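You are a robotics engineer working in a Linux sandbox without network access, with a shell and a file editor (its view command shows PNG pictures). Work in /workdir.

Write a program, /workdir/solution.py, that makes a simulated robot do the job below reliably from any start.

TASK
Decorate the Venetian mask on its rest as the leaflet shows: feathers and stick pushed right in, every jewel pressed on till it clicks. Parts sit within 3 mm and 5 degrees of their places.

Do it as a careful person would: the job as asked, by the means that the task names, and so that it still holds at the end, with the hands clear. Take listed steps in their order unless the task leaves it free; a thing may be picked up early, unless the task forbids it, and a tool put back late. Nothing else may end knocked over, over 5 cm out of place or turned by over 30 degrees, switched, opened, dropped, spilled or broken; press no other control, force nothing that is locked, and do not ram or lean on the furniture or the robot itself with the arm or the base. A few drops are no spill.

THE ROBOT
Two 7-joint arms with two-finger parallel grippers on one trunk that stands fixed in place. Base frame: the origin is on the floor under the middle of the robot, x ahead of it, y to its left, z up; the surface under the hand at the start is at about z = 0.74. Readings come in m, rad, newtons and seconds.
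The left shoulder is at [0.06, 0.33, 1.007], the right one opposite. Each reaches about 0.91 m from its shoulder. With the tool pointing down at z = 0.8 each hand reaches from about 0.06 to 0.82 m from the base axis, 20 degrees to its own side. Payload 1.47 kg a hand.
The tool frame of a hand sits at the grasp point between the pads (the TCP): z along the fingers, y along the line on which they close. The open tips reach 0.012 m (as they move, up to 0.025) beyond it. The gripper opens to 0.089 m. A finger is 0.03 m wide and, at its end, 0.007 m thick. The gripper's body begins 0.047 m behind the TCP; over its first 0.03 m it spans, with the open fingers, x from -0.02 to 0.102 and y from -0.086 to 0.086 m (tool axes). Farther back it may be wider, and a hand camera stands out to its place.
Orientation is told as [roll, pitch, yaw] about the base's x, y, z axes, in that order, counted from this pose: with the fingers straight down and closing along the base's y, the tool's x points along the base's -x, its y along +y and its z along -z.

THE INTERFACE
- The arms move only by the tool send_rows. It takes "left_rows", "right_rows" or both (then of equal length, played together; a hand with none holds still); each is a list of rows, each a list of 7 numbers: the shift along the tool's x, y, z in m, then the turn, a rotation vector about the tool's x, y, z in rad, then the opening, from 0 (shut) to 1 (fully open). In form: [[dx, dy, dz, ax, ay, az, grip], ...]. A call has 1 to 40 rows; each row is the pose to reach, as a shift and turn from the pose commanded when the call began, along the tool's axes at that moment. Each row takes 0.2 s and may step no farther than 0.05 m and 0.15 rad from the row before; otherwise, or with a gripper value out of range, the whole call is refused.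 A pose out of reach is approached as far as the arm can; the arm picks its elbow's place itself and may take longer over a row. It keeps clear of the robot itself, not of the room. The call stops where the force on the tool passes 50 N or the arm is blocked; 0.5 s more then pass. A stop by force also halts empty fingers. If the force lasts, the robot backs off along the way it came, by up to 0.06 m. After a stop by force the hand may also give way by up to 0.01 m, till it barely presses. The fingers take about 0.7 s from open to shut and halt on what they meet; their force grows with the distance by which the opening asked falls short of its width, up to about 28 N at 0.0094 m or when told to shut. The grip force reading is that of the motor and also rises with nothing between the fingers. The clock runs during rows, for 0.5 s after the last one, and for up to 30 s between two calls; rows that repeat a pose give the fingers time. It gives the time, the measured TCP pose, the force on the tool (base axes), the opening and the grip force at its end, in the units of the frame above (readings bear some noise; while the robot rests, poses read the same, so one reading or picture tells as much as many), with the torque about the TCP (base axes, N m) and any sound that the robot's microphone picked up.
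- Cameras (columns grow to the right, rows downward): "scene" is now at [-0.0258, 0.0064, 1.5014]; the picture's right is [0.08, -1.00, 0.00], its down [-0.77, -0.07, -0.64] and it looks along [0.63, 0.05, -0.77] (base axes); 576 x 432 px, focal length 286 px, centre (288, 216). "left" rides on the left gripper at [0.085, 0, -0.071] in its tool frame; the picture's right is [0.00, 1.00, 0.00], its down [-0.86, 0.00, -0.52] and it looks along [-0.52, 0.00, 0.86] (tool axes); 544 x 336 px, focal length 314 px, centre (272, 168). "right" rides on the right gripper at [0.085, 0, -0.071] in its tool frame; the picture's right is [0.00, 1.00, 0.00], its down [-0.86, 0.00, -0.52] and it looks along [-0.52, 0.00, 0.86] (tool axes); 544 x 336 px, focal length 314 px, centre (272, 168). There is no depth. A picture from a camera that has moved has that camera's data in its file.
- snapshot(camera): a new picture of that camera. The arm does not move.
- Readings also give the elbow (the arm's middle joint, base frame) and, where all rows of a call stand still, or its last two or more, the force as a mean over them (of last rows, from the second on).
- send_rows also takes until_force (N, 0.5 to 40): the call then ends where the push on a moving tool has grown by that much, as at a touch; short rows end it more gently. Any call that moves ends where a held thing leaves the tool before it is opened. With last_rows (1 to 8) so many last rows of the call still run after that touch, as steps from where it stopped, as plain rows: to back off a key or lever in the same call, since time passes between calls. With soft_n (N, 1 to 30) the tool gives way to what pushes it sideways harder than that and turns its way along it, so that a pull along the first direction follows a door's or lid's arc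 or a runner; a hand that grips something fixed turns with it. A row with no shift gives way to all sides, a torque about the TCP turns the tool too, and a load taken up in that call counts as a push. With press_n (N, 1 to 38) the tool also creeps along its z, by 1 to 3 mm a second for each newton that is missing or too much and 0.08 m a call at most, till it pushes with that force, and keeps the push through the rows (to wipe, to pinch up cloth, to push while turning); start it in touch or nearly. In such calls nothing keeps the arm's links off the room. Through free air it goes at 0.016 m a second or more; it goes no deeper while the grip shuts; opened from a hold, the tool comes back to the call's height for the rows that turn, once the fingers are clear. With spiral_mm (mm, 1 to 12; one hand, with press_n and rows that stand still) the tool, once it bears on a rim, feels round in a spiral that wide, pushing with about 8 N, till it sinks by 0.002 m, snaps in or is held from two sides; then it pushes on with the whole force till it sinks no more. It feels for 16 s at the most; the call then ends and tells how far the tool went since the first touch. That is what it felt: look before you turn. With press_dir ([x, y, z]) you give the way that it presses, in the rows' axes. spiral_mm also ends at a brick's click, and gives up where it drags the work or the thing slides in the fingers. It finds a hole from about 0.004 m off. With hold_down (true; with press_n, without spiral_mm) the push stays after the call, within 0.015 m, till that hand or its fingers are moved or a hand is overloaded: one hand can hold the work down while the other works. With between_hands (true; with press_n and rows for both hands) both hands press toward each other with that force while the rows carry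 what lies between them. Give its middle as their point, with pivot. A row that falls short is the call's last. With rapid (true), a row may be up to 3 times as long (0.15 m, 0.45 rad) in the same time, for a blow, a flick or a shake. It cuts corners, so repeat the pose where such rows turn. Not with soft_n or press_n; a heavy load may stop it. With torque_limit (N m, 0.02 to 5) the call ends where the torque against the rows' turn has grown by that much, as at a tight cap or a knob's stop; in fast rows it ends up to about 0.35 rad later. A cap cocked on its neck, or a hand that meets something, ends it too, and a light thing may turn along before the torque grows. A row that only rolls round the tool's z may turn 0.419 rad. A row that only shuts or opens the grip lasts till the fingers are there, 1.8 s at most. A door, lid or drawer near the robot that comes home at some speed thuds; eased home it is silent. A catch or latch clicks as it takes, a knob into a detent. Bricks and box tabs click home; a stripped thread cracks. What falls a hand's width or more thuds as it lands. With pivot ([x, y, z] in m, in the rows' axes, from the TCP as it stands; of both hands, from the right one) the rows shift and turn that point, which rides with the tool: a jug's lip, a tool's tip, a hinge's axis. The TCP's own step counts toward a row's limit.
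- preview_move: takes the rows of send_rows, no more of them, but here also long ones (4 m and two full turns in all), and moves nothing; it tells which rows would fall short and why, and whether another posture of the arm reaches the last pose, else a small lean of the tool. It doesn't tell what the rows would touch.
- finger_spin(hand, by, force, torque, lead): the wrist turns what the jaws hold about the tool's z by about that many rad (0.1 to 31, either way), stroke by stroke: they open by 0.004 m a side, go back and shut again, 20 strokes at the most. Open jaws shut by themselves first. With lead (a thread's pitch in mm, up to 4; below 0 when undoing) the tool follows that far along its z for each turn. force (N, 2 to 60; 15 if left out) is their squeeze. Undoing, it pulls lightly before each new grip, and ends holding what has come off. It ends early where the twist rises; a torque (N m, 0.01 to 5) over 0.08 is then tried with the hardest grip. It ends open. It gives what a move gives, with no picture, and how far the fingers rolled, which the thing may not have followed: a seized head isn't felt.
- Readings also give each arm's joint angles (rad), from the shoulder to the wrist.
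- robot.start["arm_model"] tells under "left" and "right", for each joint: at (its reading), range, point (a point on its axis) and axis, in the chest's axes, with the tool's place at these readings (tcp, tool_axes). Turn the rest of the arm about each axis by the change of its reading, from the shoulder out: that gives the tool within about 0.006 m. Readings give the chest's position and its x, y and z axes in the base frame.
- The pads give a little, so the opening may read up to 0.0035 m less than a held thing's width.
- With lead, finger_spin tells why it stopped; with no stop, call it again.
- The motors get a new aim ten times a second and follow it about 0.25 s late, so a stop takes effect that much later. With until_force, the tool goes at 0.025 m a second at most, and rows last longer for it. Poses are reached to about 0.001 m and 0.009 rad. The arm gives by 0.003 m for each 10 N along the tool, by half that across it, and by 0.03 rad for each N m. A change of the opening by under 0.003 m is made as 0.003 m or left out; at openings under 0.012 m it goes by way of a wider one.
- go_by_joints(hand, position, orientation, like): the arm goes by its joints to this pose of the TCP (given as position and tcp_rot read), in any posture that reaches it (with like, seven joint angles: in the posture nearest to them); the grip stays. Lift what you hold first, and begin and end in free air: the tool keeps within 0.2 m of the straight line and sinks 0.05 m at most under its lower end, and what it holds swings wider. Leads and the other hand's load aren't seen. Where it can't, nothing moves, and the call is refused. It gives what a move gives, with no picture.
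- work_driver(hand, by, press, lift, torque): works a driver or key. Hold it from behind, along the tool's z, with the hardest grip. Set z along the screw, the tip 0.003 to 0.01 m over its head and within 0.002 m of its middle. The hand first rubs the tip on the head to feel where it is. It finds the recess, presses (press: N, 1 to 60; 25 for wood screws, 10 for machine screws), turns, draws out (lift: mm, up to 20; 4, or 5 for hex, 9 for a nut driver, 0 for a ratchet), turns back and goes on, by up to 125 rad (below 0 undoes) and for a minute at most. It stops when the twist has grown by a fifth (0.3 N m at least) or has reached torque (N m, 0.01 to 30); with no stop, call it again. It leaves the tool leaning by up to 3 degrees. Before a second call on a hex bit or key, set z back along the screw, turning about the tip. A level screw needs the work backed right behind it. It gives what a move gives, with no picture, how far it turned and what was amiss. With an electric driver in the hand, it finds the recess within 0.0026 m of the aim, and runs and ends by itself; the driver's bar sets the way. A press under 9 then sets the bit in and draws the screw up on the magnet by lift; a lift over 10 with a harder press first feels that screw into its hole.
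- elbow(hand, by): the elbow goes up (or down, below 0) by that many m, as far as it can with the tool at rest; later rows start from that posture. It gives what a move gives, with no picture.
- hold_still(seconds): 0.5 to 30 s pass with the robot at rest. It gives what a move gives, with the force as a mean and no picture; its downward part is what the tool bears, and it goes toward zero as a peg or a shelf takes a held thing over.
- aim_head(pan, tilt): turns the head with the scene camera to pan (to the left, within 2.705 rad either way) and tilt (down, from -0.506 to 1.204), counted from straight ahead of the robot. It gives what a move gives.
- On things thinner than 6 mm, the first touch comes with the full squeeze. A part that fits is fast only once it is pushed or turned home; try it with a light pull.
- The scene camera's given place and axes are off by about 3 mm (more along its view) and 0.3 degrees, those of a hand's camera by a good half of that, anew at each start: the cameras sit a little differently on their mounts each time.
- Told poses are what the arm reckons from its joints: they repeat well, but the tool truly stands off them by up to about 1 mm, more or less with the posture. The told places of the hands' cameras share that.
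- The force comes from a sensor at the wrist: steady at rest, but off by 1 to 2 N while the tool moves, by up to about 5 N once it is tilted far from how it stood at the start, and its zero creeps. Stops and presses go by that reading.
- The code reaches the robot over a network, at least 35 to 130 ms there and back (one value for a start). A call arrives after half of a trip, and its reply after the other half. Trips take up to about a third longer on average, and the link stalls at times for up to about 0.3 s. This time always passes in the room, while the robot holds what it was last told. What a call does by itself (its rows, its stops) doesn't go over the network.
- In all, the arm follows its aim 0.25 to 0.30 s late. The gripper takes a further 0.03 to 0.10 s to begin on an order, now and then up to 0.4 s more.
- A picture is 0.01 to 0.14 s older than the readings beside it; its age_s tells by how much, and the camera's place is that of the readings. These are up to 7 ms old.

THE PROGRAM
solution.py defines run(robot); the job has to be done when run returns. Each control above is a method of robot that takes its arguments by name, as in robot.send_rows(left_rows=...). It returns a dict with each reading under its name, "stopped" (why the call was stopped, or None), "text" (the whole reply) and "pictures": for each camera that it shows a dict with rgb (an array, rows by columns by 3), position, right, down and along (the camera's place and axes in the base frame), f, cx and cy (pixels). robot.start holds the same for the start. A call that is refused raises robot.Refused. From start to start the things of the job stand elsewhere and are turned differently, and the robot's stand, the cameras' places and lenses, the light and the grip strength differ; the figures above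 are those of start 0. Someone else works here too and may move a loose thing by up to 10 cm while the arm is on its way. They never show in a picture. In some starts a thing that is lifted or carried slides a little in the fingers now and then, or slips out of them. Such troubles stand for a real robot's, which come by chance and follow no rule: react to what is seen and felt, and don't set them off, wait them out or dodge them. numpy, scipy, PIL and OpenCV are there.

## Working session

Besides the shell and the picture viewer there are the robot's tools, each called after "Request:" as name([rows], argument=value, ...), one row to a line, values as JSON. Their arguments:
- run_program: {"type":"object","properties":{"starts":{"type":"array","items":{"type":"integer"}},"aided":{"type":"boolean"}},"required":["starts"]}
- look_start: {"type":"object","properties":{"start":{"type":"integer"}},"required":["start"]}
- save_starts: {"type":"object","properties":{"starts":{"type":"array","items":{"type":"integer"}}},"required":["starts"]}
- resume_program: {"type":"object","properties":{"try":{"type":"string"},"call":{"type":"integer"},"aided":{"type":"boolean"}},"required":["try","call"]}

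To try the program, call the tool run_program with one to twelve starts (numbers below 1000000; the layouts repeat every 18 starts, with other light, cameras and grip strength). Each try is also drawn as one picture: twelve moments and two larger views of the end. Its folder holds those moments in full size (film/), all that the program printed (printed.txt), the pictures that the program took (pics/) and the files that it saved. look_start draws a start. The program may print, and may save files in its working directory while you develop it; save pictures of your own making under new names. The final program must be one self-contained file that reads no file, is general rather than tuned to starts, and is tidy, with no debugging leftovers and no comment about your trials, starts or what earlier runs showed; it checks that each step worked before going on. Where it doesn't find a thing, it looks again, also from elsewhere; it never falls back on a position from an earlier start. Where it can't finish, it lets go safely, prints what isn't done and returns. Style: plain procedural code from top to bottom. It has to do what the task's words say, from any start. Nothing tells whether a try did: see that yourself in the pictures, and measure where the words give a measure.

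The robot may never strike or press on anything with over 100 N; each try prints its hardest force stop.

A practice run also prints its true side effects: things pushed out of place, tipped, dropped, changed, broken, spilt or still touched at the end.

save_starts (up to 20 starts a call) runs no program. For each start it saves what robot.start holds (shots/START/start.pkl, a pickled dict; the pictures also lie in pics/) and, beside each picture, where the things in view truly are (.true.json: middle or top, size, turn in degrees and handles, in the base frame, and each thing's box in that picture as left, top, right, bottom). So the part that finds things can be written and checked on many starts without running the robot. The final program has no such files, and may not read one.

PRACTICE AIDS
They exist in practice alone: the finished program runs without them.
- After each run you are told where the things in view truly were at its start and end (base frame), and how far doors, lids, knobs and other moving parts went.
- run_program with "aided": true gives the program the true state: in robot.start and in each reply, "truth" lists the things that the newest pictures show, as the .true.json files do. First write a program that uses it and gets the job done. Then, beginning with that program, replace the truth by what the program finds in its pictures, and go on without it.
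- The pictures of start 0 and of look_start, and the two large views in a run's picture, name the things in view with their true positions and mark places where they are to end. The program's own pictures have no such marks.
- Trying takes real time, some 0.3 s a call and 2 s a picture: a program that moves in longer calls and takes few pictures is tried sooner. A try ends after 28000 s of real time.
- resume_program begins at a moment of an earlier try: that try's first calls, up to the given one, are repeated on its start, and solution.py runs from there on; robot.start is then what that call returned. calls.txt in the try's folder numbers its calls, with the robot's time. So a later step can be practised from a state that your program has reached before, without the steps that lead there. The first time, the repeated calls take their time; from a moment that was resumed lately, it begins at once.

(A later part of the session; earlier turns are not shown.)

```bash
cd /workdir; sed -n 1,520p solution.py
```

```text
"""Decorates the Venetian mask in the leaflet's order: stick and feathers, crown and brows,
frills and petal, then the jewels.

Every part is found by its colour and outline, first in the head camera and then in a hand
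camera. The hand cameras are calibrated on the mask itself. Poses are 4 x 4 matrices in metres.
"""
from contextlib import suppress

import cv2
import numpy as np
from numpy.linalg import inv, norm
from scipy.spatial.transform import Rotation

MM = 0.001
DEG = np.pi / 180
UP = np.array([0.0, 0.0, 1.0])


class Trouble(Exception):
    """A step did not work out."""


class OutOfReach(Trouble):
    """An arm fell short of a pose."""


class NotFound(Trouble):
    """A thing is nowhere to be had in the work area."""


# ---------------------------------------------------------------- geometry

def pose(at=(0, 0, 0), yaw=0.0, pitch=0.0, roll=0.0):
    T = np.eye(4)
    T[:3, :3] = Rotation.from_euler('xyz', [roll, pitch, yaw]).as_matrix()
    T[:3, 3] = at
    return T


def twist(x):
    """The pose for a shift x[:3] and a rotation vector x[3:6]."""
    T = np.eye(4)
    T[:3, :3] = cv2.Rodrigues(np.array(x[3:6], float))[0]
    T[:3, 3] = x[:3]
    return T


def untwist(T):
    return np.r_[T[:3, 3], Rotation.from_matrix(T[:3, :3]).as_rotvec()]


def shifted(T, by):
    T = T.copy()
    T[:3, 3] += by
    return T


def raised(T, by):
    return shifted(T, UP * by)


def apply(T, points):
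    return np.asarray(points) @ T[:3, :3].T + T[:3, 3]


def unit(v):
    return v / (norm(v, axis=-1, keepdims=True) + 1e-12)


def wrap(angle):
    return (angle + np.pi) % (2 * np.pi) - np.pi


def yaw_of(T):
    return np.arctan2(T[1, 0], T[0, 0])


def tilt_of(T):
    return np.arccos(np.clip(T[2, 2], -1, 1))


def ramp(x, zero, one):
    return np.clip((x - zero) / (one - zero), 0, 1)


def outline(text, mirror=False):
    """A polygon from 'x,y' pairs in mm; with mirror, the text gives its left half."""
    points = np.array([pair.split(',') for pair in text.split()], float) * MM
    return np.vstack([points, points[-2:0:-1] * [1, -1]]) if mirror else points


def circle(centre, radius, count=12):
    angle = np.arange(count) * 2 * np.pi / count
    return np.asarray(centre) + radius * np.c_[np.cos(angle), np.sin(angle)]


# ---------------------------------------------------------------- the kit
# The mask's frame lies in the middle of its top face: x toward the feathers, y to the left.

BOARD_Z, TABLE_Z = -26 * MM, -37 * MM
BOARD = outline('-189,-420 151,-420 151,420 -189,420')
CARD = 4 * MM

RIM = """56.6,0 56.6,4 61.6,4 61,14.1 60.3,18.4 57.4,28.2 53.7,36.8 51.7,39.8 46.8,36.5 42.4,43
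    47.4,46.4 40.2,54.9 32.4,61.9 30.4,65 29.5,67.3 29.1,71.2 29,86.3 28.1,91.8 25.4,103 22.8,110.4
    19.3,118.2 12.8,130.1 -3.3,122 -9.6,119.1 -14.7,117.4 -26.6,114 -33.2,111.3 """
FACE = outline(RIM + """-30.7,106.7 -36.2,103.2 -42,98.6 -48,92.4 -51.6,86 -56.8,74.4 -60,63.1
    -60.3,55.8 -57.3,40.4 -56.2,29.7 -56.3,22.2 -57.6,15.6 -59.5,10.7 -62.4,5 -66.2,0""", True)
MASK = outline(RIM + """-45.2,102.8 -53.7,93.5 -61.2,77.4 -65.6,59 -61.4,23.5 -66.3,8.7
    -73.8,0""", True)
EYE = outline("""-14.3,89.6 -12.5,73.4 -12.5,67.1 -14.1,53.8 -15.3,48 -18.6,38 -22.7,30.7 -25.9,26.7
    -30.6,22.4 -39.1,17.4 -42,26.6 -43,31.8 -43.1,41.6 -41.4,52.3 -38.1,61.8 -32.5,71.7 -29.3,76.1
    -24.4,81.6""")
CROWN = outline("""101.7,0 96.4,4.5 88.1,10.7 83.3,13.9 80.3,15.2 77.7,16 69.6,16.4 73.1,20.9
    75.2,24.6 78.7,33.9 68.5,36.1 65.3,36.1 58.9,34.8 62.4,40.5 63.7,44.1 65.6,51.8 58.2,53.2
    55.2,53.3 45.9,51.1 50.2,59.1 53.7,69.8 46.7,69 43,68 34.8,64.6 27.5,50.2 23.4,42.8 17.9,33.6
    13.9,28.2 9.6,23.1 0.6,14.2 -7.3,7.7 -17.3,0""", True)
PETAL = outline("""68.2,0 57,10 49.3,16.3 45.9,18.5 41.6,20.4 35.5,22.2 31,23 25.7,23.1 19.3,21.8
    15.8,20.5 9.5,17.2 -2.1,9.6 -13.4,0""", True)
BROW = outline("""37.7,125.8 35,124.4 31.9,122.1 29.2,119.3 24.9,113.7 21.6,122.5 19.4,126.5
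    14,133.6 12.4,123 11.7,115.1 11.5,91.9 10.1,74.9 7.3,59.2 3.4,46.8 -0.5,38.3 -7,28.4 -14.2,20.7
    -19.2,15.8 -27.5,9.4 -40,1.4 -38,0.9 -18.2,0.9 -0.1,14.9 4.3,19.2 12.5,28.1 18.4,36.3 24.8,47.4
    32,62.1 40.8,77.2 35.6,76.4 31.8,74.4 41.5,92.8 43,97.2 45.8,108.7 39.9,106.6 37.6,105.4
    32.1,101 35.2,108.7 36.4,113.7""")
FRILL = outline("""-16.9,131.2 -24,124.4 -26,121.6 -28.2,115.5 -31.3,120 -36,124.4 -44.2,128.1
    -46.2,118.2 -46.4,113.5 -45.7,107.4 -50.8,109.4 -54.9,110.1 -61,109.6 -65.1,108.6 -62.4,98.6
    -58.5,91.2 -64.1,89.7 -66.4,88.3 -72.1,83 -65,74.6 -61.1,71.9 -53.2,68 -44.7,77.9 -37.5,85.8
    -30,92.7 -24.1,97 -11.2,104 -10.7,112.4 -11.1,118 -12.3,121.8""")

# A feather's or the stick's frame lies in the end that goes in, with x along it.
QUILL = outline('1.2,4 45,4 45,-4 1.2,-4')
VANE = outline("""44,0 44,1.5 50,4.8 56,7.4 64,10 74,12.4 85,13.9 96,14.5 106,14.3 116,13.3 126,11.2
    134,8.6 140,5.8 143.8,2.9 145.2,0""", True)
FERRULE = outline('0.5,4.5 26,4.5 26,-4.5 0.5,-4.5')
SHAFT = outline('26,4.5 135.5,4.5 135.5,-4.5 26,-4.5')
BALL = circle((145 * MM, 0), np.array([10, 7]) * MM)  # As it looks from over the shaft.

# The tops of the pegs.
PEGS = {name: np.array(top) * MM for name, top in {
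    'upper middle': (46.8, 0, 14), 'lower middle': (18.8, 0, 14),
    'left crown': (36.8, 38, 10), 'right crown': (36.8, -38, 10),
    'left inner brow': (10.8, 42, 10), 'right inner brow': (10.8, -42, 10),
    'left outer brow': (22.8, 91, 10), 'right outer brow': (22.8, -91, 10),
    'left cheek': (-38.2, 98, 10), 'right cheek': (-38.2, -98, 10),
    'left short': (-52.2, 82, 6), 'right short': (-52.2, -82, 6)}.items()}

# The middle of each socket's mouth, with x pointing out of it.
SOCKETS = {
    'purple feather': pose(np.array([58.8, 49.25, -11.1]) * MM, 33.75 * DEG),
    'orange feather': pose(np.array([73.8, 0, -11.1]) * MM, 0),
    'teal feather': pose(np.array([58.8, -49.25, -11.1]) * MM, -33.75 * DEG),
    'stick': pose(np.array([-58.0, -104.7, -11.6]) * MM, -147.9 * DEG)}

# Flat parts, drawn where they belong: colour, outline, pegs, layer, and the grip (x, y, heading,
# width). The grips put one pad along an edge and the other on a point opposite its middle.
FLATS = {
    'crown': ('purple', CROWN, ['upper middle', 'lower middle', 'left crown', 'right crown'], 1,
              (57, 49.5, 62, 53.8)),
    'left brow': ('yellow', BROW, ['left inner brow', 'left outer brow'], 1, (28.6, 105, 89.5, 34)),
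    'right brow': ('yellow', BROW * [1, -1], ['right inner brow', 'right outer brow'], 1,
                   (28.6, -105, -89.5, 34)),
    'left frill': ('pink', FRILL, ['left cheek', 'left short'], 1, (-51.9, 96.3, 46.5, 36.3)),
    'right frill': ('pink', FRILL * [1, -1], ['right cheek', 'right short'], 1,
                    (-51.9, -96.3, -46.5, 36.3)),
    'petal': ('pink', PETAL, ['upper middle', 'lower middle'], 2, (28.3, 0, 180, 46.2))}

# What the cameras look for: layers of (colour, height, thickness, outline, holes).
SHAPES = {'mask': [('white', 0, 0, FACE, [EYE, EYE * [1, -1]])],
          'stick': [('purple', 0, 0, SHAFT, []), ('quill', 1.5 * MM, 3 * MM, FERRULE, []),
                    ('quill', 0, 0, BALL, [])]}
SHAPES.update({name: [(colour, 0, CARD, edge, [circle(PEGS[peg][:2], 2.4 * MM) for peg in pegs])]
               for name, (colour, edge, pegs, _, _) in FLATS.items()})
SHAPES.update({colour + ' feather': [(colour, 0, 0, VANE, []), ('quill', 4 * MM, 8 * MM, QUILL, [])]
               for colour in ('purple', 'orange', 'teal')})

# The jewel for each peg, and the heading at which the fingers have room there.
JEWELS = {'upper middle': ('pearl', 180), 'lower middle': ('red', 180),
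          'right crown': ('green', -90), 'left crown': ('green', 90),
          'right outer brow': ('blue', -120), 'right inner brow': ('blue', -135),
          'left inner brow': ('blue', 135), 'left outer brow': ('blue', 120),
          'right cheek': ('teal', -90), 'left cheek': ('teal', 90)}


# ---------------------------------------------------------------- the arms

DOWN = np.diag([-1.0, 1.0, -1.0, 1.0])
SIDE = {'left': 1, 'right': -1}
OTHER = {'left': 'right', 'right': 'left'}
WIDE = 88.8 * MM
MOUNT = pose((0.085, 0, -0.071), 90 * DEG, 0, -0.5434)
EASY_POSTURE = [0.0, 0.3, 0.5, 1.9, -0.2, 1.1, 0.0]

state = {}
arms = {'left': {}, 'right': {}}


def tip_length(opening):
    """How far the fingertips, which swing on links, reach beyond the TCP."""
    return np.sqrt(0.055 ** 2 - (0.0355 - (WIDE - opening) / 2) ** 2) - 0.030


def tool(tips, heading, lean=0.0, opening=0.0):
    """The tool's pose with its fingertips at a point. The camera looks along the heading,
    and a lean over 0 tips the wrist that way."""
    return pose(tips, heading, lean) @ DOWN @ pose((0, 0, -tip_length(opening)))


def angles(T):
    return Rotation.from_matrix((T @ DOWN)[:3, :3]).as_euler('xyz')


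def from_shoulder(hand, point):
    """Level distance and bearing of a point from that arm's shoulder."""
    dx, dy = point[0] - 0.06, point[1] - 0.33 * SIDE[hand]
    return np.hypot(dx, dy), np.arctan2(dy, dx)


def wrist_room(hand, T):
    """How far the wrist stays from the end of its turn at this pose."""
    return abs(wrap(angles(T)[2] - from_shoulder(hand, T[:3, 3])[1]))


def read(reply):
    state['reply'] = reply
    if any(sound in str(reply.get('heard')) for sound in ('snap', 'click')):
        state['clicked'] = True
    for hand, arm in arms.items():
        roll, pitch, yaw = reply[hand + '_tcp_rot']
        arm['at'] = pose(reply[hand + '_position'] + arm['offset'], yaw, pitch, roll) @ DOWN
        arm['force'] = np.array(reply[hand + '_contact_force'])
        arm['opening'] = reply[hand + '_opening']
        arm['joints'] = np.array(reply[hand + '_joint angles'])


def track_aim(hand, asked, stopped):
    """Rows count from the commanded pose, which is not told. It lies close to the measured pose,
    but for the way by which the arm gives under a load."""
    arm = arms[hand]
    load = max(0.0, norm(arm['force']) - 1)
    slack = 0.3 * MM if stopped else 0.6 * MM + 1.2 * MM * load
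    gap = np.clip((asked[:3, 3] - arm['at'][:3, 3]) * (1 if load else 0.7), -slack, slack)
    turn = untwist(inv(arm['at']) @ asked)[3:]
    turn *= min(0.9, (0.005 + 0.002 * load) / (norm(turn) + 1e-9))
    arm['aim'] = shifted(arm['at'] @ twist(np.r_[0, 0, 0, turn]), gap)


def between(hand, A, B, yaw, step):
    """Poses from A to B, turning the way round that the wrist allows; also the yaw reached."""
    a, b = angles(A), angles(B)
    a[2] = yaw
    b[2] = yaw + wrap(b[2] - yaw)
    way = B[:3, 3] - A[:3, 3]
    middle = from_shoulder(hand, B[:3, 3])[1] + SIDE[hand] * np.pi
    if abs(b[2] - middle) > np.pi + (0.6 if abs(b[2] - a[2]) < 0.3 else 0.15):
        b[2] = middle + wrap(b[2] - middle)
    count = int(max(norm(way) / step, norm(b - a) / min(0.13, 12 * step))) + 1
    shares = np.arange(1, count + 1) / count
    return [pose(A[:3, 3] + way * s, *(a + (b - a) * s)[::-1]) @ DOWN for s in shares], b[2]


def move(hand, *targets, opening=None, step=35 * MM, rest=0, **options):
    """Moves through the targets; tells whether a touch ended the move."""
    arm = arms[hand]
    if opening is not None:
        arm['grip'] = float(np.clip(opening / WIDE, 0, 1))
    poses, yaw = [], arm['yaw']
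    for A, B in zip((arm['aim'],) + targets, targets or (arm['aim'],)):
        more, yaw = between(hand, A, B, yaw, step)
        poses += more
    poses += poses[-1:] * rest
    for first in range(0, len(poses), 40):
        part = poses[first:first + 40]
        rows = [untwist(inv(arm['aim']) @ T).tolist() + [arm['grip']] for T in part]
        reply = state['robot'].send_rows(**{hand + '_rows': rows}, **options)
        read(reply)
        track_aim(hand, part[-1], bool(reply['stopped']) or 'press_n' in options)
        note_yaw(hand)
        empty = 'left the tool' in str(reply['stopped']) or not holds(hand)
        if arm['taken'] is not None and empty:
            arm['taken'] = None
            raise Trouble('it slipped out of the fingers')
        if reply['stopped'] and options:
            return True
        if reply['stopped']:
            raise Trouble(reply['stopped'])
        off = untwist(inv(arm['at']) @ part[-1])
        if not options and (norm(off[:3]) > 10 * MM or norm(off[3:]) > 0.06):
            arm['strained'] = True
            raise OutOfReach(f'the {hand} arm fell short')
    return False


def holds(hand):
    return arms[hand]['opening'] > arms[hand]['grip'] * WIDE + 1.5 * MM


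def note_yaw(hand):
    """Keeps the tool's yaw unwrapped, going by the last joint."""
    arm = arms[hand]
    about = from_shoulder(hand, arm['at'][:3, 3])[1] + SIDE[hand] * (np.pi + arm['joints'][6])
    arm['yaw'] = about + wrap(angles(arm['aim'])[2] - about)


def set_grip(hand, opening):
    move(hand, opening=opening, rest=1)


def feel(hand, *targets, force=2.5, step=1.2 * MM):
    """Moves slowly; tells whether something was touched."""
    return move(hand, *targets, step=step, until_force=force)


def approach(hand, T, opening=None):
    """Moves through what should be free air, ready to stop."""
    if move(hand, T, opening=opening, step=5 * MM, rest=1, until_force=5):
        raise Trouble(f'the {hand} hand met something')


def above(T):
    return raised(T, max(0.0, state['safe z'] - T[2, 3]))


def travel(hand, T, opening=None):
    """Goes to a pose at a height that clears the mask. The hand turns well in front of the leaflet,
    and carries things over the board rather than over the table's edge."""
    def within(P, least=-1.0, most=1.0):
        x = (inv(state['board']) @ P)[0, 3]
        return shifted(above(P), state['board'][:3, 0] * (np.clip(x, least, most) - x))

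    park(OTHER[hand])
    state['hand'], now = hand, arms[hand]['aim']
    rise = state['safe z'] - now[2, 3]
    if rise > 2 * MM:
        halfway = raised(now, rise / 2)
        now = above(now) if arms[hand]['taken'] is None else within(now, least=-150 * MM)
        move(hand, halfway, now, step=12 * MM)
    turns = abs(wrap(angles(T)[2] - angles(now)[2])) > 20 * DEG or wrist_room(hand, T) < 30 * DEG
    way = [within(P, most=40 * MM) for P in (now, T) if turns]
    move(hand, *way, above(T), opening=opening, rest=1)
    if T[2, 3] < state['safe z']:
        approach(hand, T)


def is_wound(hand):
    """Whether an arm's joints have drifted so far that it is inexact or cannot go on."""
    return arms[hand]['strained'] or max(abs(arms[hand]['joints'][[0, 2, 4]])) > 2.1


def park(hand):
    """Takes a hand out of the way, and unwinds its arm there. It rises on a slant, since an arm
    that reaches far across may not be able to lift straight up."""
    arm = arms[hand]
    T = tool((0.30, 0.60 * SIDE[hand], 0.98), 110 * DEG * SIDE[hand])
    if norm(arm['at'][:3, 3] - T[:3, 3]) < 0.02:
        return
    now = above(arm['aim'])
    aside = shifted(now, 0.15 * (T - now)[:3, 3])
    with suppress(OutOfReach):
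        move(hand, now, raised(aside, max(0.0, 0.90 - aside[2, 3])), T)
    if is_wound(hand):
        read(state['robot'].go_by_joints(hand=hand, position=(T[:3, 3] - arm['offset']).tolist(),
                                         orientation=angles(T).tolist(), like=EASY_POSTURE))
        arm.update(aim=arm['at'], strained=False)
        note_yaw(hand)
        if state['reply']['stopped']:
            raise Trouble(state['reply']['stopped'])


def begin(robot):
    state.clear()
    state.update({'robot': robot, 'safe z': 0.86, 'mask': pose((0.5, 0, 0.74 - TABLE_Z)),
                  'mask known': False, 'calibrated': False, 'work': list(SHAPES['mask']),
                  'done': [], 'homes': {}, 'overviews': {}, 'on peg': None, 'clicked': False,
                  'gains': {camera: np.ones(3) for camera in ('scene', 'left', 'right')}})
    for arm in arms.values():
        arm.update(offset=np.zeros(3), grip=1.0, mount=MOUNT, taken=None, strained=False)
    read(robot.start)
    for hand, arm in arms.items():
        arm['aim'] = arm['at']
        note_yaw(hand)


# ---------------------------------------------------------------- pictures

# Hue and its spread in degrees, and the saturation from which a colour counts.
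COLOURS = {'red': (356, 9, 0.5), 'pink': (336, 11, 0.35), 'purple': (272, 22, 0.25),
           'blue': (227, 16, 0.4), 'teal': (183, 17, 0.35), 'green': (135, 22, 0.35),
           'yellow': (48, 9, 0.65), 'orange': (25, 9, 0.68),
           'gold': (41, 12, 0.65), 'quill': (43, 11, 0.62)}


def picture(camera):
    shot = state['robot'].snapshot(camera=camera)['pictures'][camera]
    view = {'camera': camera, 'f': shot['f'], 'middle': np.array([shot['cx'], shot['cy']]) - 0.5,
            'rgb': cv2.GaussianBlur(np.float32(shot['rgb'] * state['gains'][camera]), (0, 0), 0.6),
            'clear': np.ones(shot['rgb'].shape[:2], np.float32)}
    if camera == 'scene':
        view['at'] = pose(shot['position'])
        view['at'][:3, :3] = np.c_[shot['right'], shot['down'], shot['along']]
        return view
    arm = arms[camera]
    view['tool'] = arm['at']
    view['at'] = arm['at'] @ arm['mount']
    half, tip = arm['opening'] / 2, tip_length(arm['opening'])
    for side in (1, -1):
        for thick, low, high in ((7, 0, 11), (12, 10, 28), (22, 27, 50)):
            cover(view, apply(arm['at'], [(x * MM, side * (half + y * MM), tip - z * MM)
                                          for x in (-16, 16) for y in (0, thick)
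                                          for z in (low, high)]))
    return view


def project(view, points):
    seen = apply(inv(view['at']), points)
    return seen[..., :2] / np.maximum(seen[..., 2:], 0.01) * view['f'] + view['middle']


def onto(view, pixels, z):
    """Where the rays through pixels meet a level."""
    flat = (np.asarray(pixels) - view['middle']) / view['f']
    rays = np.insert(flat, 2, 1, axis=-1) @ view['at'][:3, :3].T
    return view['at'][:3, 3] + rays * (z - view['at'][2, 3]) / np.minimum(rays[..., 2:], -0.05)


def sample(image, pixels):
    pixels = np.float32(np.clip(pixels, -9, 999))
    return cv2.remap(image, pixels[..., 0], pixels[..., 1], cv2.INTER_LINEAR)


def cover(view, points, convex=True):
    """Marks what lies behind these points as hidden."""
    corners = np.int32(np.round(project(view, points)))
    corners = cv2.convexHull(corners) if convex else corners
    cv2.fillPoly(view['clear'], [corners], 0)
    cv2.polylines(view['clear'], [corners], True, 0, 5)


def cover_part(view, shape, T):
    for _, top, thickness, edge, _ in shape:
        for z in (top, top - thickness):
            cover(view, apply(T, np.insert(edge, 2, z, axis=1)), False)


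def likeness(view, colour):
    """How well each pixel fits a colour, from 0 to 1."""
    if colour in view:
        return view[colour]
    hue, saturation, value = cv2.split(cv2.cvtColor(view['rgb'], cv2.COLOR_RGB2HSV))
    if colour == 'white':
        bright = np.percentile(value, 80)
        fit = ramp(saturation, 0.28, 0.14) * ramp(value, 0.35 * bright, 0.6 * bright)
    else:
        middle, width, least = COLOURS[colour]
        fit = (ramp(abs((hue - middle + 180) % 360 - 180), 1.4 * width, 0.8 * width)
               * ramp(saturation, least - 0.09, least + 0.09) * ramp(value, 8, 20))
    if colour == 'quill':  # Where it mirrors the lamp, it is pale yellow or white.
        pale = (ramp(abs(hue - 54), 14, 10) * ramp(saturation, 0.04, 0.1)
                + ramp(view['rgb'].min(2), 220, 235))
        fit = np.maximum(fit, np.minimum(pale, 1) * ramp(value / np.median(value), 1.2, 1.35))
    if colour == 'orange':  # Shadows on the board have the same hue.
        fit *= ramp(value / (cv2.dilate(value * fit, np.ones((25, 25))) + 1), 0.6, 0.75)
    view[colour] = np.float32(fit)
    return view[colour]


def plan_view(view, frame, extent, cell):
    """The pixels at which a level grid round a frame is seen; rows run along y, columns along x."""
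    x, y = (np.arange(-int(half / cell), int(half / cell) + 1) * cell for half in extent)
    grid = np.dstack([*np.meshgrid(x, y), np.zeros((len(y), len(x)))])
    return apply(frame, grid), project(view, apply(frame, grid))


# ---------------------------------------------------------------- finding parts by their outlines

def middle_of(shape):
    points = np.vstack([layer[3] for layer in shape])
    middle = (points.min(0) + points.max(0)) / 2
    return np.r_[middle, 0], norm(points - middle, axis=1).max()


def search(view, shape, frame, extent, cell, yaws):
    """Slides and turns a part's outline over a level area; gives the best score and pose."""
    middle, radius = middle_of(shape)
    half = int(radius / cell) + 5
    grid, pixels = plan_view(view, frame, np.add(extent, half * cell), cell)
    clear = sample(view['clear'], pixels)
    maps = [sample(likeness(view, layer[0]), pixels) * clear + 0.15 * (1 - clear)
            for layer in shape]
    best = -1, frame
    for yaw in yaws:
        place = pose(yaw=yaw) @ pose(-middle)
        stamps = np.zeros((len(maps), 2 * half + 1, 2 * half + 1), np.float32)
        for stamp, (_, _, _, edge, holes) in zip(stamps, shape):
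            polygons = [apply(place, np.insert(p, 2, 0, 1))[:, :2] for p in [edge] + holes]
            cv2.fillPoly(stamp, [np.int32(p / cell + half + 0.5) for p in polygons], 1)
        whole = stamps.max(0)
        ring = cv2.dilate(whole, np.ones((9, 9))) - whole
        kernels = [stamp - 0.7 * ring * stamp.sum() / ring.sum() for stamp in stamps]
        scores = sum(cv2.matchTemplate(seen, kernel, cv2.TM_CCORR)
                     for seen, kernel in zip(maps, kernels)) / whole.sum()
        _, score, _, (column, row) = cv2.minMaxLoc(scores)
        if score > best[0]:
            best = score, pose(grid[row + half, column + half], yaw_of(frame)) @ place
    return best


def edge_points(polygon, is_hole):
    """Points along a polygon, and normals that point away from the material."""
    ends = np.roll(polygon, -1, axis=0)
    lengths = np.r_[0, np.cumsum(norm(ends - polygon, axis=1))]
    steps = np.arange(0.6 * MM, lengths[-1], min(1.5 * MM, lengths[-1] / 24))
    side = np.searchsorted(lengths, steps) - 1
    along = unit(ends - polygon)[side]
    sign = np.sign(cv2.contourArea(np.float32(polygon), True)) * (-1 if is_hole else 1)
    return polygon[side] + along * (steps - lengths[side])[:, None], sign * along[:, ::-1] * [1, -1]


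def match_edges(view, shape, T, reach):
    """Looks across a part's outline for its edge. Gives a row for each point in sight: its place
    on the part, the pixel found, the direction across the edge and a weight."""
```

Request:
run_program(starts=[271,272,273,277,280,281,282,283,284,285,286,287])

```text
start 271: the program ran to its end; ended at 1037 s after 559 calls; force stops 0; side effects: none; picture: runs/040_start271/film.png
truly, at the start (base frame, m): lilac crown middle [0.513, 0.26, 0.761], turned -90.0 degrees; pink petal middle [0.516, 0.128, 0.761], turned -90.0 degrees; left yellow brow middle [0.394, 0.265, 0.761], turned -90.0 degrees; left pink frill middle [0.416, 0.135, 0.761], turned -90.0 degrees; right yellow brow middle [0.378, -0.405, 0.761], turned -90.0 degrees; right pink frill middle [0.376, -0.275, 0.761], turned -90.0 degrees; purple feather middle [0.556, -0.348, 0.765], turned -180.0 degrees; orange feather middle [0.502, -0.405, 0.765], turned -180.0 degrees; teal feather middle [0.448, -0.348, 0.765], turned -180.0 degrees; gold stick middle [0.283, -0.381, 0.765], turned -180.0 degrees; red jewel middle [0.313, -0.008, 0.758], turned -90.0 degrees; green jewel middle [0.313, 0.037, 0.757], turned -90.0 degrees; blue jewel middle [0.313, 0.082, 0.757], turned -90.0 degrees; blue jewel middle [0.313, 0.127, 0.757], turned -90.0 degrees; card mask middle [0.427, -0.07, 0.774], turned -90.0 degrees; mask work board middle [0.408, -0.07, 0.758], turned -90.0 degrees
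truly, at the end (base frame, m): lilac crown middle [0.47, -0.069, 0.779], turned -90.0 degrees; pink petal middle [0.455, -0.069, 0.783], turned -90.0 degrees; left yellow brow middle [0.431, -0.002, 0.779], turned -90.0 degrees; left pink frill middle [0.386, 0.031, 0.779], turned -89.0 degrees; right yellow brow middle [0.431, -0.137, 0.779], turned -90.0 degrees; right pink frill middle [0.386, -0.169, 0.779], turned -91.0 degrees; purple feather middle [0.529, 0.008, 0.763], turned -56.0 degrees; orange feather middle [0.552, -0.07, 0.763], turned -91.0 degrees; teal feather middle [0.529, -0.147, 0.763], turned -124.0 degrees; gold stick middle [0.323, -0.202, 0.762], turned 122.0 degrees; blue jewel middle [0.451, 0.022, 0.788], turned 5.0 degrees; folded teal t-shirt middle [0.563, -0.604, 0.771], turned -89.0 degrees; red tape gun middle [0.437, -0.836, 0.769], turned 10.0 degrees; folded teal t-shirt middle [0.573, -0.6, 0.75], turned -91.0 degrees
right brow: it slipped out of the fingers
The mask is decorated.

start 272: the program ran to its end; ended at 928 s after 497 calls; force stops 0; side effects: none; picture: runs/040_start272/film.png
truly, at the start (base frame, m): lilac crown middle [0.613, 0.31, 0.761], turned -90.0 degrees; pink petal middle [0.616, 0.178, 0.761], turned -90.0 degrees; left yellow brow middle [0.494, 0.315, 0.761], turned -90.0 degrees; left pink frill middle [0.516, 0.185, 0.761], turned -90.0 degrees; right yellow brow middle [0.478, -0.355, 0.761], turned -90.0 degrees; right pink frill middle [0.476, -0.225, 0.761], turned -90.0 degrees; purple feather middle [0.656, -0.298, 0.765], turned -180.0 degrees; orange feather middle [0.602, -0.355, 0.765], turned -180.0 degrees; teal feather middle [0.548, -0.298, 0.765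], turned -180.0 degrees; gold stick middle [0.383, -0.331, 0.765], turned -180.0 degrees; red jewel middle [0.413, 0.042, 0.758], turned -90.0 degrees; green jewel middle [0.39, 0.091, 0.757], turned 25.0 degrees; blue jewel middle [0.413, 0.132, 0.757], turned -90.0 degrees; blue jewel middle [0.368, 0.132, 0.757], turned -90.0 degrees; blue jewel middle [0.392, 0.19, 0.757], turned -90.0 degrees; blue jewel middle [0.358, 0.163, 0.757], turned -136.0 degrees
truly, at the end (base frame, m): lilac crown middle [0.569, -0.02, 0.779], turned -90.0 degrees; pink petal middle [0.554, -0.019, 0.783], turned -90.0 degrees; left yellow brow middle [0.53, 0.047, 0.779], turned -90.0 degrees; left pink frill middle [0.485, 0.08, 0.779], turned -89.0 degrees; right yellow brow middle [0.531, -0.087, 0.779], turned -90.0 degrees; right pink frill middle [0.486, -0.119, 0.779], turned -88.0 degrees; purple feather middle [0.628, 0.058, 0.763], turned -56.0 degrees; orange feather middle [0.652, -0.02, 0.763], turned -90.0 degrees; teal feather middle [0.629, -0.097, 0.763], turned -123.0 degrees; gold stick middle [0.425, -0.155, 0.762], turned 123.0 degrees; blue jewel middle [0.55, 0.071, 0.788], turned -150.0 degrees; red tape gun middle [0.537, -0.786, 0.769], turned 10.0 degrees; folded teal t-shirt middle [0.663, -0.554, 0.771], turned -89.0 degrees
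The mask is decorated.

start 273: the program ran to its end; ended at 1164 s after 616 calls; force stops 0; side effects: none; picture: runs/040_start273/film.png
truly, at the start (base frame, m): lilac crown middle [0.613, 0.26, 0.761], turned -90.0 degrees; pink petal middle [0.616, 0.128, 0.761], turned -90.0 degrees; left yellow brow middle [0.494, 0.265, 0.761], turned -90.0 degrees; left pink frill middle [0.516, 0.135, 0.761], turned -90.0 degrees; right yellow brow middle [0.478, -0.405, 0.761], turned -90.0 degrees; right pink frill middle [0.476, -0.275, 0.761], turned -90.0 degrees; purple feather middle [0.656, -0.348, 0.765], turned -180.0 degrees; orange feather middle [0.602, -0.405, 0.765], turned -180.0 degrees; teal feather middle [0.548, -0.348, 0.765], turned -180.0 degrees; gold stick middle [0.383, -0.381, 0.765], turned -180.0 degrees; red jewel middle [0.413, -0.008, 0.758], turned -90.0 degrees; white pearl stud middle [0.369, -0.281, 0.758], turned -122.0 degrees; green jewel middle [0.413, 0.037, 0.757], turned -90.0 degrees; blue jewel middle [0.413, 0.082, 0.757], turned -90.0 degrees; blue jewel middle [0.413, 0.127, 0.757], turned -90.0 degrees; teal jewel middle [0.437, 0.163, 0.757], turned -69.0 degrees
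truly, at the end (base frame, m): lilac crown middle [0.57, -0.069, 0.779], turned -90.0 degrees; pink petal middle [0.555, -0.07, 0.783], turned -90.0 degrees; left yellow brow middle [0.53, -0.003, 0.779], turned -89.0 degrees; left pink frill middle [0.484, 0.03, 0.779], turned -89.0 degrees; right yellow brow middle [0.531, -0.137, 0.779], turned -89.0 degrees; right pink frill middle [0.487, -0.17, 0.779], turned -89.0 degrees; purple feather middle [0.628, 0.009, 0.763], turned -56.0 degrees; orange feather middle [0.653, -0.069, 0.763], turned -89.0 degrees; teal feather middle [0.629, -0.147, 0.763], turned -123.0 degrees; gold stick middle [0.425, -0.205, 0.762], turned 123.0 degrees; blue jewel middle [0.549, 0.021, 0.788], turned -149.0 degrees; red tape gun middle [0.537, -0.836, 0.769], turned 10.0 degrees; folded teal t-shirt middle [0.663, -0.604, 0.771], turned -89.0 degrees; folded teal t-shirt middle [0.673, -0.6, 0.75], turned -91.0 degrees
left outer brow: its jewel was not found
The mask is decorated.

start 277: the program ran to its end; ended at 1026 s after 569 calls; force stops 0; side effects: none; picture: runs/040_start277/film.png
truly, at the start (base frame, m): lilac crown middle [0.663, 0.36, 0.761], turned -90.0 degrees; pink petal middle [0.666, 0.228, 0.761], turned -90.0 degrees; left yellow brow middle [0.544, 0.365, 0.761], turned -90.0 degrees; left pink frill middle [0.566, 0.235, 0.761], turned -90.0 degrees; right yellow brow middle [0.528, -0.305, 0.761], turned -90.0 degrees; right pink frill middle [0.526, -0.175, 0.761], turned -90.0 degrees; purple feather middle [0.706, -0.248, 0.765], turned 180.0 degrees; orange feather middle [0.652, -0.305, 0.765], turned 180.0 degrees; teal feather middle [0.598, -0.248, 0.765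], turned 180.0 degrees; gold stick middle [0.433, -0.281, 0.765], turned -180.0 degrees; red jewel middle [0.446, 0.054, 0.758], turned -111.0 degrees; white pearl stud middle [0.375, -0.017, 0.747], turned 1.0 degrees; green jewel middle [0.463, 0.137, 0.757], turned -90.0 degrees; green jewel middle [0.39, 0.149, 0.757], turned 50.0 degrees; blue jewel middle [0.463, 0.182, 0.757], turned -90.0 degrees; blue jewel middle [0.375, 0.186, 0.746], turned 21.0 degrees
truly, at the end (base frame, m): lilac crown middle [0.619, 0.03, 0.779], turned -90.0 degrees; pink petal middle [0.604, 0.031, 0.783], turned -90.0 degrees; left yellow brow middle [0.58, 0.097, 0.779], turned -90.0 degrees; left pink frill middle [0.535, 0.13, 0.779], turned -89.0 degrees; right yellow brow middle [0.58, -0.037, 0.779], turned -90.0 degrees; right pink frill middle [0.536, -0.07, 0.779], turned -91.0 degrees; purple feather middle [0.678, 0.108, 0.763], turned -56.0 degrees; orange feather middle [0.702, 0.031, 0.763], turned -89.0 degrees; teal feather middle [0.679, -0.047, 0.763], turned -123.0 degrees; gold stick middle [0.474, -0.103, 0.762], turned 122.0 degrees; red tape gun middle [0.587, -0.736, 0.769], turned 10.0 degrees
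right outer brow: the left arm fell short
The mask is decorated.

start 280: the program ran to its end; ended at 1097 s after 582 calls; force stops 0; side effects: none; picture: runs/040_start280/film.png
truly, at the start (base frame, m): lilac crown middle [0.663, 0.26, 0.761], turned -90.0 degrees; pink petal middle [0.666, 0.128, 0.761], turned -90.0 degrees; left yellow brow middle [0.544, 0.265, 0.761], turned -90.0 degrees; left pink frill middle [0.566, 0.135, 0.761], turned -90.0 degrees; right yellow brow middle [0.528, -0.405, 0.761], turned -90.0 degrees; right pink frill middle [0.526, -0.275, 0.761], turned -90.0 degrees; purple feather middle [0.706, -0.348, 0.765], turned -180.0 degrees; orange feather middle [0.652, -0.405, 0.765], turned -180.0 degrees; teal feather middle [0.598, -0.348, 0.765], turned -180.0 degrees; gold stick middle [0.433, -0.381, 0.765], turned -180.0 degrees; red jewel middle [0.463, -0.008, 0.758], turned -90.0 degrees; green jewel middle [0.463, 0.037, 0.757], turned -90.0 degrees; green jewel middle [0.418, 0.037, 0.757], turned -90.0 degrees; blue jewel middle [0.463, 0.082, 0.757], turned -90.0 degrees; blue jewel middle [0.463, 0.127, 0.757], turned -90.0 degrees; teal jewel middle [0.461, 0.24, 0.757], turned 18.0 degrees
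truly, at the end (base frame, m): lilac crown middle [0.619, -0.07, 0.779], turned -90.0 degrees; pink petal middle [0.605, -0.07, 0.783], turned -90.0 degrees; left yellow brow middle [0.58, -0.003, 0.779], turned -89.0 degrees; left pink frill middle [0.535, 0.03, 0.779], turned -88.0 degrees; right yellow brow middle [0.581, -0.137, 0.779], turned -90.0 degrees; right pink frill middle [0.536, -0.17, 0.779], turned -90.0 degrees; purple feather middle [0.678, 0.008, 0.763], turned -56.0 degrees; orange feather middle [0.702, -0.07, 0.763], turned -90.0 degrees; teal feather middle [0.678, -0.147, 0.763], turned -124.0 degrees; gold stick middle [0.473, -0.203, 0.762], turned 122.0 degrees; blue jewel middle [0.6, 0.021, 0.788], turned -117.0 degrees
petal: the left arm fell short
petal: the left arm fell short
petal: the left arm fell short
left crown: it slipped out of the fingers
The mask is decorated.

start 281: the program ran to its end; ended at 1386 s after 764 calls; force stops 0; side effects: none; picture: runs/040_start281/film.png
truly, at the start (base frame, m): lilac crown middle [0.613, 0.26, 0.761], turned -90.0 degrees; pink petal middle [0.616, 0.128, 0.761], turned -90.0 degrees; left yellow brow middle [0.494, 0.265, 0.761], turned -90.0 degrees; left pink frill middle [0.516, 0.135, 0.761], turned -90.0 degrees; right yellow brow middle [0.478, -0.405, 0.761], turned -90.0 degrees; right pink frill middle [0.476, -0.275, 0.761], turned -90.0 degrees; purple feather middle [0.656, -0.348, 0.765], turned -180.0 degrees; orange feather middle [0.602, -0.405, 0.765], turned -180.0 degrees; teal feather middle [0.548, -0.348, 0.765], turned -180.0 degrees; gold stick middle [0.383, -0.381, 0.765], turned -180.0 degrees; red jewel middle [0.418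, -0.042, 0.758], turned 56.0 degrees; white pearl stud middle [0.383, -0.069, 0.758], turned 19.0 degrees; green jewel middle [0.413, 0.037, 0.757], turned -90.0 degrees; blue jewel middle [0.413, 0.082, 0.757], turned -90.0 degrees; blue jewel middle [0.368, 0.082, 0.757], turned -90.0 degrees; blue jewel middle [0.444, 0.148, 0.757], turned -33.0 degrees
truly, at the end (base frame, m): lilac crown middle [0.569, -0.069, 0.779], turned -90.0 degrees; pink petal middle [0.554, -0.07, 0.783], turned -90.0 degrees; left yellow brow middle [0.53, -0.002, 0.779], turned -91.0 degrees; left pink frill middle [0.485, 0.03, 0.779], turned -90.0 degrees; right yellow brow middle [0.53, -0.137, 0.779], turned -90.0 degrees; right pink frill middle [0.485, -0.169, 0.779], turned -90.0 degrees; purple feather middle [0.628, 0.008, 0.763], turned -57.0 degrees; orange feather middle [0.651, -0.069, 0.763], turned -90.0 degrees; teal feather middle [0.628, -0.147, 0.763], turned -123.0 degrees; gold stick middle [0.423, -0.203, 0.762], turned 122.0 degrees; red jewel middle [0.545, -0.07, 0.793], turned 56.0 degrees; blue jewel middle [0.549, 0.021, 0.788], turned -71.0 degrees; red tape gun middle [0.537, -0.836, 0.769], turned 10.0 degrees; folded teal t-shirt middle [0.663, -0.604, 0.771], turned -89.0 degrees; folded teal t-shirt middle [0.673, -0.6, 0.75], turned -91.0 degrees
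upper middle: the jewel has been moved
left inner brow: the jewel is not on its peg
left inner brow: the left hand met something
left outer brow: its jewel was not found
The mask is decorated.

start 282: the program ran to its end; ended at 953 s after 511 calls; force stops 0; side effects: none; picture: runs/040_start282/film.png
truly, at the start (base frame, m): lilac crown middle [0.613, 0.31, 0.761], turned -90.0 degrees; pink petal middle [0.616, 0.178, 0.761], turned -90.0 degrees; left yellow brow middle [0.494, 0.315, 0.761], turned -90.0 degrees; left pink frill middle [0.516, 0.185, 0.761], turned -90.0 degrees; right yellow brow middle [0.478, -0.355, 0.761], turned -90.0 degrees; right pink frill middle [0.476, -0.225, 0.761], turned -90.0 degrees; purple feather middle [0.656, -0.298, 0.765], turned -180.0 degrees; orange feather middle [0.602, -0.355, 0.765], turned -180.0 degrees; teal feather middle [0.548, -0.298, 0.765], turned -180.0 degrees; gold stick middle [0.383, -0.331, 0.765], turned -180.0 degrees; red jewel middle [0.391, 0.003, 0.758], turned 121.0 degrees; white pearl stud middle [0.35, -0.191, 0.758], turned -32.0 degrees; green jewel middle [0.391, 0.09, 0.757], turned -14.0 degrees; blue jewel middle [0.413, 0.132, 0.757], turned -90.0 degrees; blue jewel middle [0.407, 0.164, 0.757], turned -57.0 degrees; blue jewel middle [0.367, 0.161, 0.757], turned -52.0 degrees
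truly, at the end (base frame, m): lilac crown middle [0.57, -0.019, 0.779], turned -90.0 degrees; pink petal middle [0.555, -0.019, 0.783], turned -90.0 degrees; left yellow brow middle [0.531, 0.048, 0.779], turned -90.0 degrees; left pink frill middle [0.486, 0.08, 0.779], turned -90.0 degrees; right yellow brow middle [0.531, -0.087, 0.779], turned -90.0 degrees; right pink frill middle [0.485, -0.119, 0.779], turned -91.0 degrees; purple feather middle [0.629, 0.059, 0.763], turned -56.0 degrees; orange feather middle [0.653, -0.02, 0.763], turned -91.0 degrees; teal feather middle [0.629, -0.097, 0.763], turned -124.0 degrees; gold stick middle [0.423, -0.152, 0.762], turned 122.0 degrees; red tape gun middle [0.537, -0.786, 0.769], turned 10.0 degrees; folded teal t-shirt middle [0.663, -0.554, 0.771], turned -89.0 degrees
right outer brow: the jewel has been moved
The mask is decorated.

start 283: the program ran to its end; ended at 1108 s after 591 calls; force stops 0; side effects: none; picture: runs/040_start283/film.png
truly, at the start (base frame, m): lilac crown middle [0.563, 0.41, 0.761], turned -90.0 degrees; pink petal middle [0.566, 0.278, 0.761], turned -90.0 degrees; left yellow brow middle [0.444, 0.415, 0.761], turned -90.0 degrees; left pink frill middle [0.466, 0.285, 0.761], turned -90.0 degrees; right yellow brow middle [0.428, -0.255, 0.761], turned -90.0 degrees; right pink frill middle [0.426, -0.125, 0.761], turned -90.0 degrees; purple feather middle [0.606, -0.198, 0.765], turned -180.0 degrees; orange feather middle [0.552, -0.255, 0.765], turned -180.0 degrees; teal feather middle [0.498, -0.198, 0.765], turned -180.0 degrees; gold stick middle [0.333, -0.231, 0.765], turned -180.0 degrees; blue jewel middle [0.399, 0.295, 0.757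], turned 70.0 degrees; card mask middle [0.477, 0.08, 0.774], turned -90.0 degrees; mask work board middle [0.458, 0.08, 0.758], turned -90.0 degrees
truly, at the end (base frame, m): lilac crown middle [0.519, 0.081, 0.779], turned -90.0 degrees; pink petal middle [0.504, 0.081, 0.783], turned -90.0 degrees; left yellow brow middle [0.481, 0.149, 0.779], turned -90.0 degrees; left pink frill middle [0.436, 0.181, 0.779], turned -89.0 degrees; right yellow brow middle [0.481, 0.014, 0.779], turned -90.0 degrees; right pink frill middle [0.436, -0.018, 0.779], turned -90.0 degrees; purple feather middle [0.579, 0.159, 0.763], turned -55.0 degrees; orange feather middle [0.602, 0.081, 0.763], turned -89.0 degrees; teal feather middle [0.579, 0.003, 0.763], turned -123.0 degrees; gold stick middle [0.373, -0.052, 0.762], turned 122.0 degrees; red tape gun middle [0.487, -0.686, 0.769], turned 10.0 degrees; brown carton left bottom flap middle [0.408, -0.86, 0.748], turned to 0.0 degrees (shut 90.0, open 0.0); brown carton front bottom flap middle [0.405, -0.895, 0.742], turned to 0.0 degrees (shut 90.0, open 0.0); brown carton left wall middle [0.493, -0.86, 0.748], turned to 2.0 degrees (shut 90.0, open 0.0); folded teal t-shirt middle [0.613, -0.454, 0.771], turned -89.0 degrees; folded teal t-shirt middle [0.623, -0.45, 0.75], turned -91.0 degrees
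truly, parts that move: brown carton left bottom flap turns from 90 (shut) to 0 (open) degrees: 0 at the start, 0 to 0 on the way, 0 at the end; brown carton front bottom flap turns from 90 (shut) to 0 (open) degrees: 0 at the start, 0 to 0 on the way, 0 at the end; brown carton left wall turns from 90 (shut) to 0 (open) degrees: 2 at the start, 2 to 2 on the way, 2 at the end
The mask is decorated.

start 284: the program ran to its end; ended at 1052 s after 566 calls; force stops 0; side effects: none; picture: runs/040_start284/film.png
truly, at the start (base frame, m): lilac crown middle [0.563, 0.41, 0.761], turned -90.0 degrees; pink petal middle [0.566, 0.278, 0.761], turned -90.0 degrees; left yellow brow middle [0.444, 0.415, 0.761], turned -90.0 degrees; left pink frill middle [0.466, 0.285, 0.761], turned -90.0 degrees; right yellow brow middle [0.428, -0.255, 0.761], turned -90.0 degrees; right pink frill middle [0.426, -0.125, 0.761], turned -90.0 degrees; purple feather middle [0.606, -0.198, 0.765], turned -180.0 degrees; orange feather middle [0.552, -0.255, 0.765], turned -180.0 degrees; teal feather middle [0.498, -0.198, 0.765], turned -180.0 degrees; gold stick middle [0.333, -0.231, 0.765], turned -180.0 degrees; red jewel middle [0.343, 0.13, 0.758], turned 126.0 degrees; green jewel middle [0.363, 0.187, 0.757], turned -90.0 degrees; green jewel middle [0.318, 0.187, 0.757], turned -90.0 degrees; blue jewel middle [0.363, 0.232, 0.757], turned -90.0 degrees; blue jewel middle [0.377, 0.311, 0.757], turned -96.0 degrees; teal jewel middle [0.367, 0.384, 0.757], turned 9.0 degrees
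truly, at the end (base frame, m): lilac crown middle [0.52, 0.081, 0.779], turned -90.0 degrees; pink petal middle [0.505, 0.081, 0.783], turned -90.0 degrees; left yellow brow middle [0.481, 0.149, 0.779], turned -90.0 degrees; left pink frill middle [0.436, 0.18, 0.779], turned -90.0 degrees; right yellow brow middle [0.48, 0.014, 0.779], turned -90.0 degrees; right pink frill middle [0.435, -0.018, 0.779], turned -90.0 degrees; purple feather middle [0.58, 0.158, 0.763], turned -57.0 degrees; orange feather middle [0.603, 0.082, 0.763], turned -89.0 degrees; teal feather middle [0.579, 0.002, 0.763], turned -124.0 degrees; gold stick middle [0.373, -0.052, 0.762], turned 122.0 degrees; blue jewel middle [0.5, -0.01, 0.788], turned -30.0 degrees; red tape gun middle [0.487, -0.686, 0.769], turned 10.0 degrees; brown carton left bottom flap middle [0.408, -0.86, 0.748], turned to 0.0 degrees (shut 90.0, open 0.0); brown carton front bottom flap middle [0.405, -0.895, 0.742], turned to 0.0 degrees (shut 90.0, open 0.0); brown carton left wall middle [0.493, -0.86, 0.748], turned to 2.0 degrees (shut 90.0, open 0.0); folded teal t-shirt middle [0.613, -0.454, 0.771], turned -89.0 degrees
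truly, parts that move: brown carton left bottom flap turns from 90 (shut) to 0 (open) degrees: 0 at the start, 0 to 0 on the way, 0 at the end; brown carton front bottom flap turns from 90 (shut) to 0 (open) degrees: 0 at the start, 0 to 0 on the way, 0 at the end; brown carton left wall turns from 90 (shut) to 0 (open) degrees: 2 at the start, 2 to 2 on the way, 2 at the end
right inner brow: the jewel has been moved
The mask is decorated.

start 285: the program ran to its end; ended at 1087 s after 574 calls; force stops 0; side effects: none; picture: runs/040_start285/film.png
truly, at the start (base frame, m): lilac crown middle [0.563, 0.31, 0.761], turned -90.0 degrees; pink petal middle [0.566, 0.178, 0.761], turned -90.0 degrees; left yellow brow middle [0.444, 0.315, 0.761], turned -90.0 degrees; left pink frill middle [0.466, 0.185, 0.761], turned -90.0 degrees; right yellow brow middle [0.428, -0.355, 0.761], turned -90.0 degrees; right pink frill middle [0.426, -0.225, 0.761], turned -90.0 degrees; purple feather middle [0.606, -0.298, 0.765], turned -180.0 degrees; orange feather middle [0.552, -0.355, 0.765], turned -180.0 degrees; teal feather middle [0.498, -0.298, 0.765], turned -180.0 degrees; gold stick middle [0.333, -0.331, 0.765], turned -180.0 degrees; red jewel middle [0.354, 0.018, 0.758], turned -63.0 degrees; white pearl stud middle [0.323, -0.119, 0.758], turned 66.0 degrees; green jewel middle [0.363, 0.087, 0.757], turned -90.0 degrees; blue jewel middle [0.363, 0.132, 0.757], turned -90.0 degrees; blue jewel middle [0.363, 0.177, 0.757], turned -90.0 degrees; blue jewel middle [0.335, 0.16, 0.757], turned 5.0 degrees
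truly, at the end (base frame, m): lilac crown middle [0.519, -0.019, 0.779], turned -90.0 degrees; pink petal middle [0.504, -0.019, 0.783], turned -90.0 degrees; left yellow brow middle [0.48, 0.047, 0.779], turned -90.0 degrees; left pink frill middle [0.435, 0.08, 0.779], turned -90.0 degrees; right yellow brow middle [0.48, -0.087, 0.779], turned -90.0 degrees; right pink frill middle [0.435, -0.119, 0.779], turned -91.0 degrees; purple feather middle [0.578, 0.058, 0.763], turned -56.0 degrees; orange feather middle [0.602, -0.019, 0.763], turned -89.0 degrees; teal feather middle [0.578, -0.097, 0.763], turned -124.0 degrees; gold stick middle [0.373, -0.153, 0.762], turned 122.0 degrees; blue jewel middle [0.499, 0.071, 0.788], turned 41.0 degrees; red tape gun middle [0.487, -0.786, 0.769], turned 10.0 degrees; folded teal t-shirt middle [0.613, -0.554, 0.771], turned -89.0 degrees; folded teal t-shirt middle [0.623, -0.55, 0.75], turned -91.0 degrees
upper middle: the jewel has been moved
The mask is decorated.

start 286: the program ran to its end; ended at 976 s after 533 calls; force stops 0; side effects: none; picture: runs/040_start286/film.png
truly, at the start (base frame, m): lilac crown middle [0.513, 0.26, 0.761], turned -90.0 degrees; pink petal middle [0.516, 0.128, 0.761], turned -90.0 degrees; left yellow brow middle [0.394, 0.265, 0.761], turned -90.0 degrees; left pink frill middle [0.416, 0.135, 0.761], turned -90.0 degrees; right yellow brow middle [0.378, -0.405, 0.761], turned -90.0 degrees; right pink frill middle [0.376, -0.275, 0.761], turned -90.0 degrees; purple feather middle [0.556, -0.348, 0.765], turned -180.0 degrees; orange feather middle [0.502, -0.405, 0.765], turned -180.0 degrees; teal feather middle [0.448, -0.348, 0.765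], turned -180.0 degrees; gold stick middle [0.283, -0.381, 0.765], turned -180.0 degrees; red jewel middle [0.313, -0.008, 0.758], turned -90.0 degrees; green jewel middle [0.313, 0.037, 0.757], turned -90.0 degrees; blue jewel middle [0.313, 0.082, 0.757], turned -90.0 degrees; teal jewel middle [0.346, 0.163, 0.757], turned -91.0 degrees; card mask middle [0.427, -0.07, 0.774], turned -90.0 degrees; mask work board middle [0.408, -0.07, 0.758], turned -90.0 degrees
truly, at the end (base frame, m): lilac crown middle [0.47, -0.069, 0.779], turned -90.0 degrees; pink petal middle [0.455, -0.069, 0.783], turned -91.0 degrees; left yellow brow middle [0.431, -0.001, 0.779], turned -90.0 degrees; left pink frill middle [0.386, 0.03, 0.779], turned -90.0 degrees; right yellow brow middle [0.431, -0.137, 0.779], turned -89.0 degrees; right pink frill middle [0.386, -0.169, 0.779], turned -90.0 degrees; purple feather middle [0.529, 0.009, 0.763], turned -56.0 degrees; orange feather middle [0.552, -0.07, 0.763], turned -90.0 degrees; teal feather middle [0.529, -0.147, 0.763], turned -124.0 degrees; gold stick middle [0.323, -0.203, 0.762], turned 122.0 degrees; folded teal t-shirt middle [0.563, -0.604, 0.771], turned -89.0 degrees; red tape gun middle [0.437, -0.836, 0.769], turned 10.0 degrees; folded teal t-shirt middle [0.573, -0.6, 0.75], turned -91.0 degrees
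upper middle: the jewel has been moved
The mask is decorated.

start 287: the program ran to its end; ended at 959 s after 516 calls; force stops 0; side effects: none; picture: runs/040_start287/film.png
truly, at the start (base frame, m): lilac crown middle [0.613, 0.36, 0.761], turned -90.0 degrees; pink petal middle [0.616, 0.228, 0.761], turned -90.0 degrees; left yellow brow middle [0.494, 0.365, 0.761], turned -90.0 degrees; left pink frill middle [0.516, 0.235, 0.761], turned -90.0 degrees; right yellow brow middle [0.478, -0.305, 0.761], turned -90.0 degrees; right pink frill middle [0.476, -0.175, 0.761], turned -90.0 degrees; purple feather middle [0.656, -0.248, 0.765], turned -180.0 degrees; orange feather middle [0.602, -0.305, 0.765], turned -180.0 degrees; teal feather middle [0.548, -0.248, 0.765], turned -180.0 degrees; gold stick middle [0.383, -0.281, 0.765], turned -180.0 degrees; red jewel middle [0.413, 0.092, 0.758], turned -90.0 degrees; green jewel middle [0.4, 0.143, 0.757], turned -16.0 degrees; blue jewel middle [0.413, 0.182, 0.757], turned -90.0 degrees; blue jewel middle [0.379, 0.175, 0.757], turned 28.0 degrees; blue jewel middle [0.413, 0.227, 0.757], turned -90.0 degrees; teal jewel middle [0.411, 0.293, 0.757], turned 66.0 degrees
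truly, at the end (base frame, m): lilac crown middle [0.569, 0.031, 0.779], turned -91.0 degrees; pink petal middle [0.554, 0.031, 0.783], turned -90.0 degrees; left yellow brow middle [0.53, 0.098, 0.779], turned -89.0 degrees; left pink frill middle [0.484, 0.13, 0.779], turned -89.0 degrees; right yellow brow middle [0.529, -0.036, 0.779], turned -90.0 degrees; right pink frill middle [0.485, -0.069, 0.779], turned -92.0 degrees; purple feather middle [0.627, 0.109, 0.763], turned -56.0 degrees; orange feather middle [0.652, 0.031, 0.763], turned -90.0 degrees; teal feather middle [0.627, -0.048, 0.763], turned -124.0 degrees; gold stick middle [0.423, -0.102, 0.762], turned 121.0 degrees; red tape gun middle [0.537, -0.736, 0.769], turned 10.0 degrees; brown carton left bottom flap middle [0.458, -0.91, 0.748], turned to 0.0 degrees (shut 90.0, open 0.0); folded teal t-shirt middle [0.663, -0.504, 0.771], turned -89.0 degrees
truly, parts that move: brown carton left bottom flap turns from 90 (shut) to 0 (open) degrees: 0 at the start, 0 to 0 on the way, 0 at the end
The mask is decorated.
```

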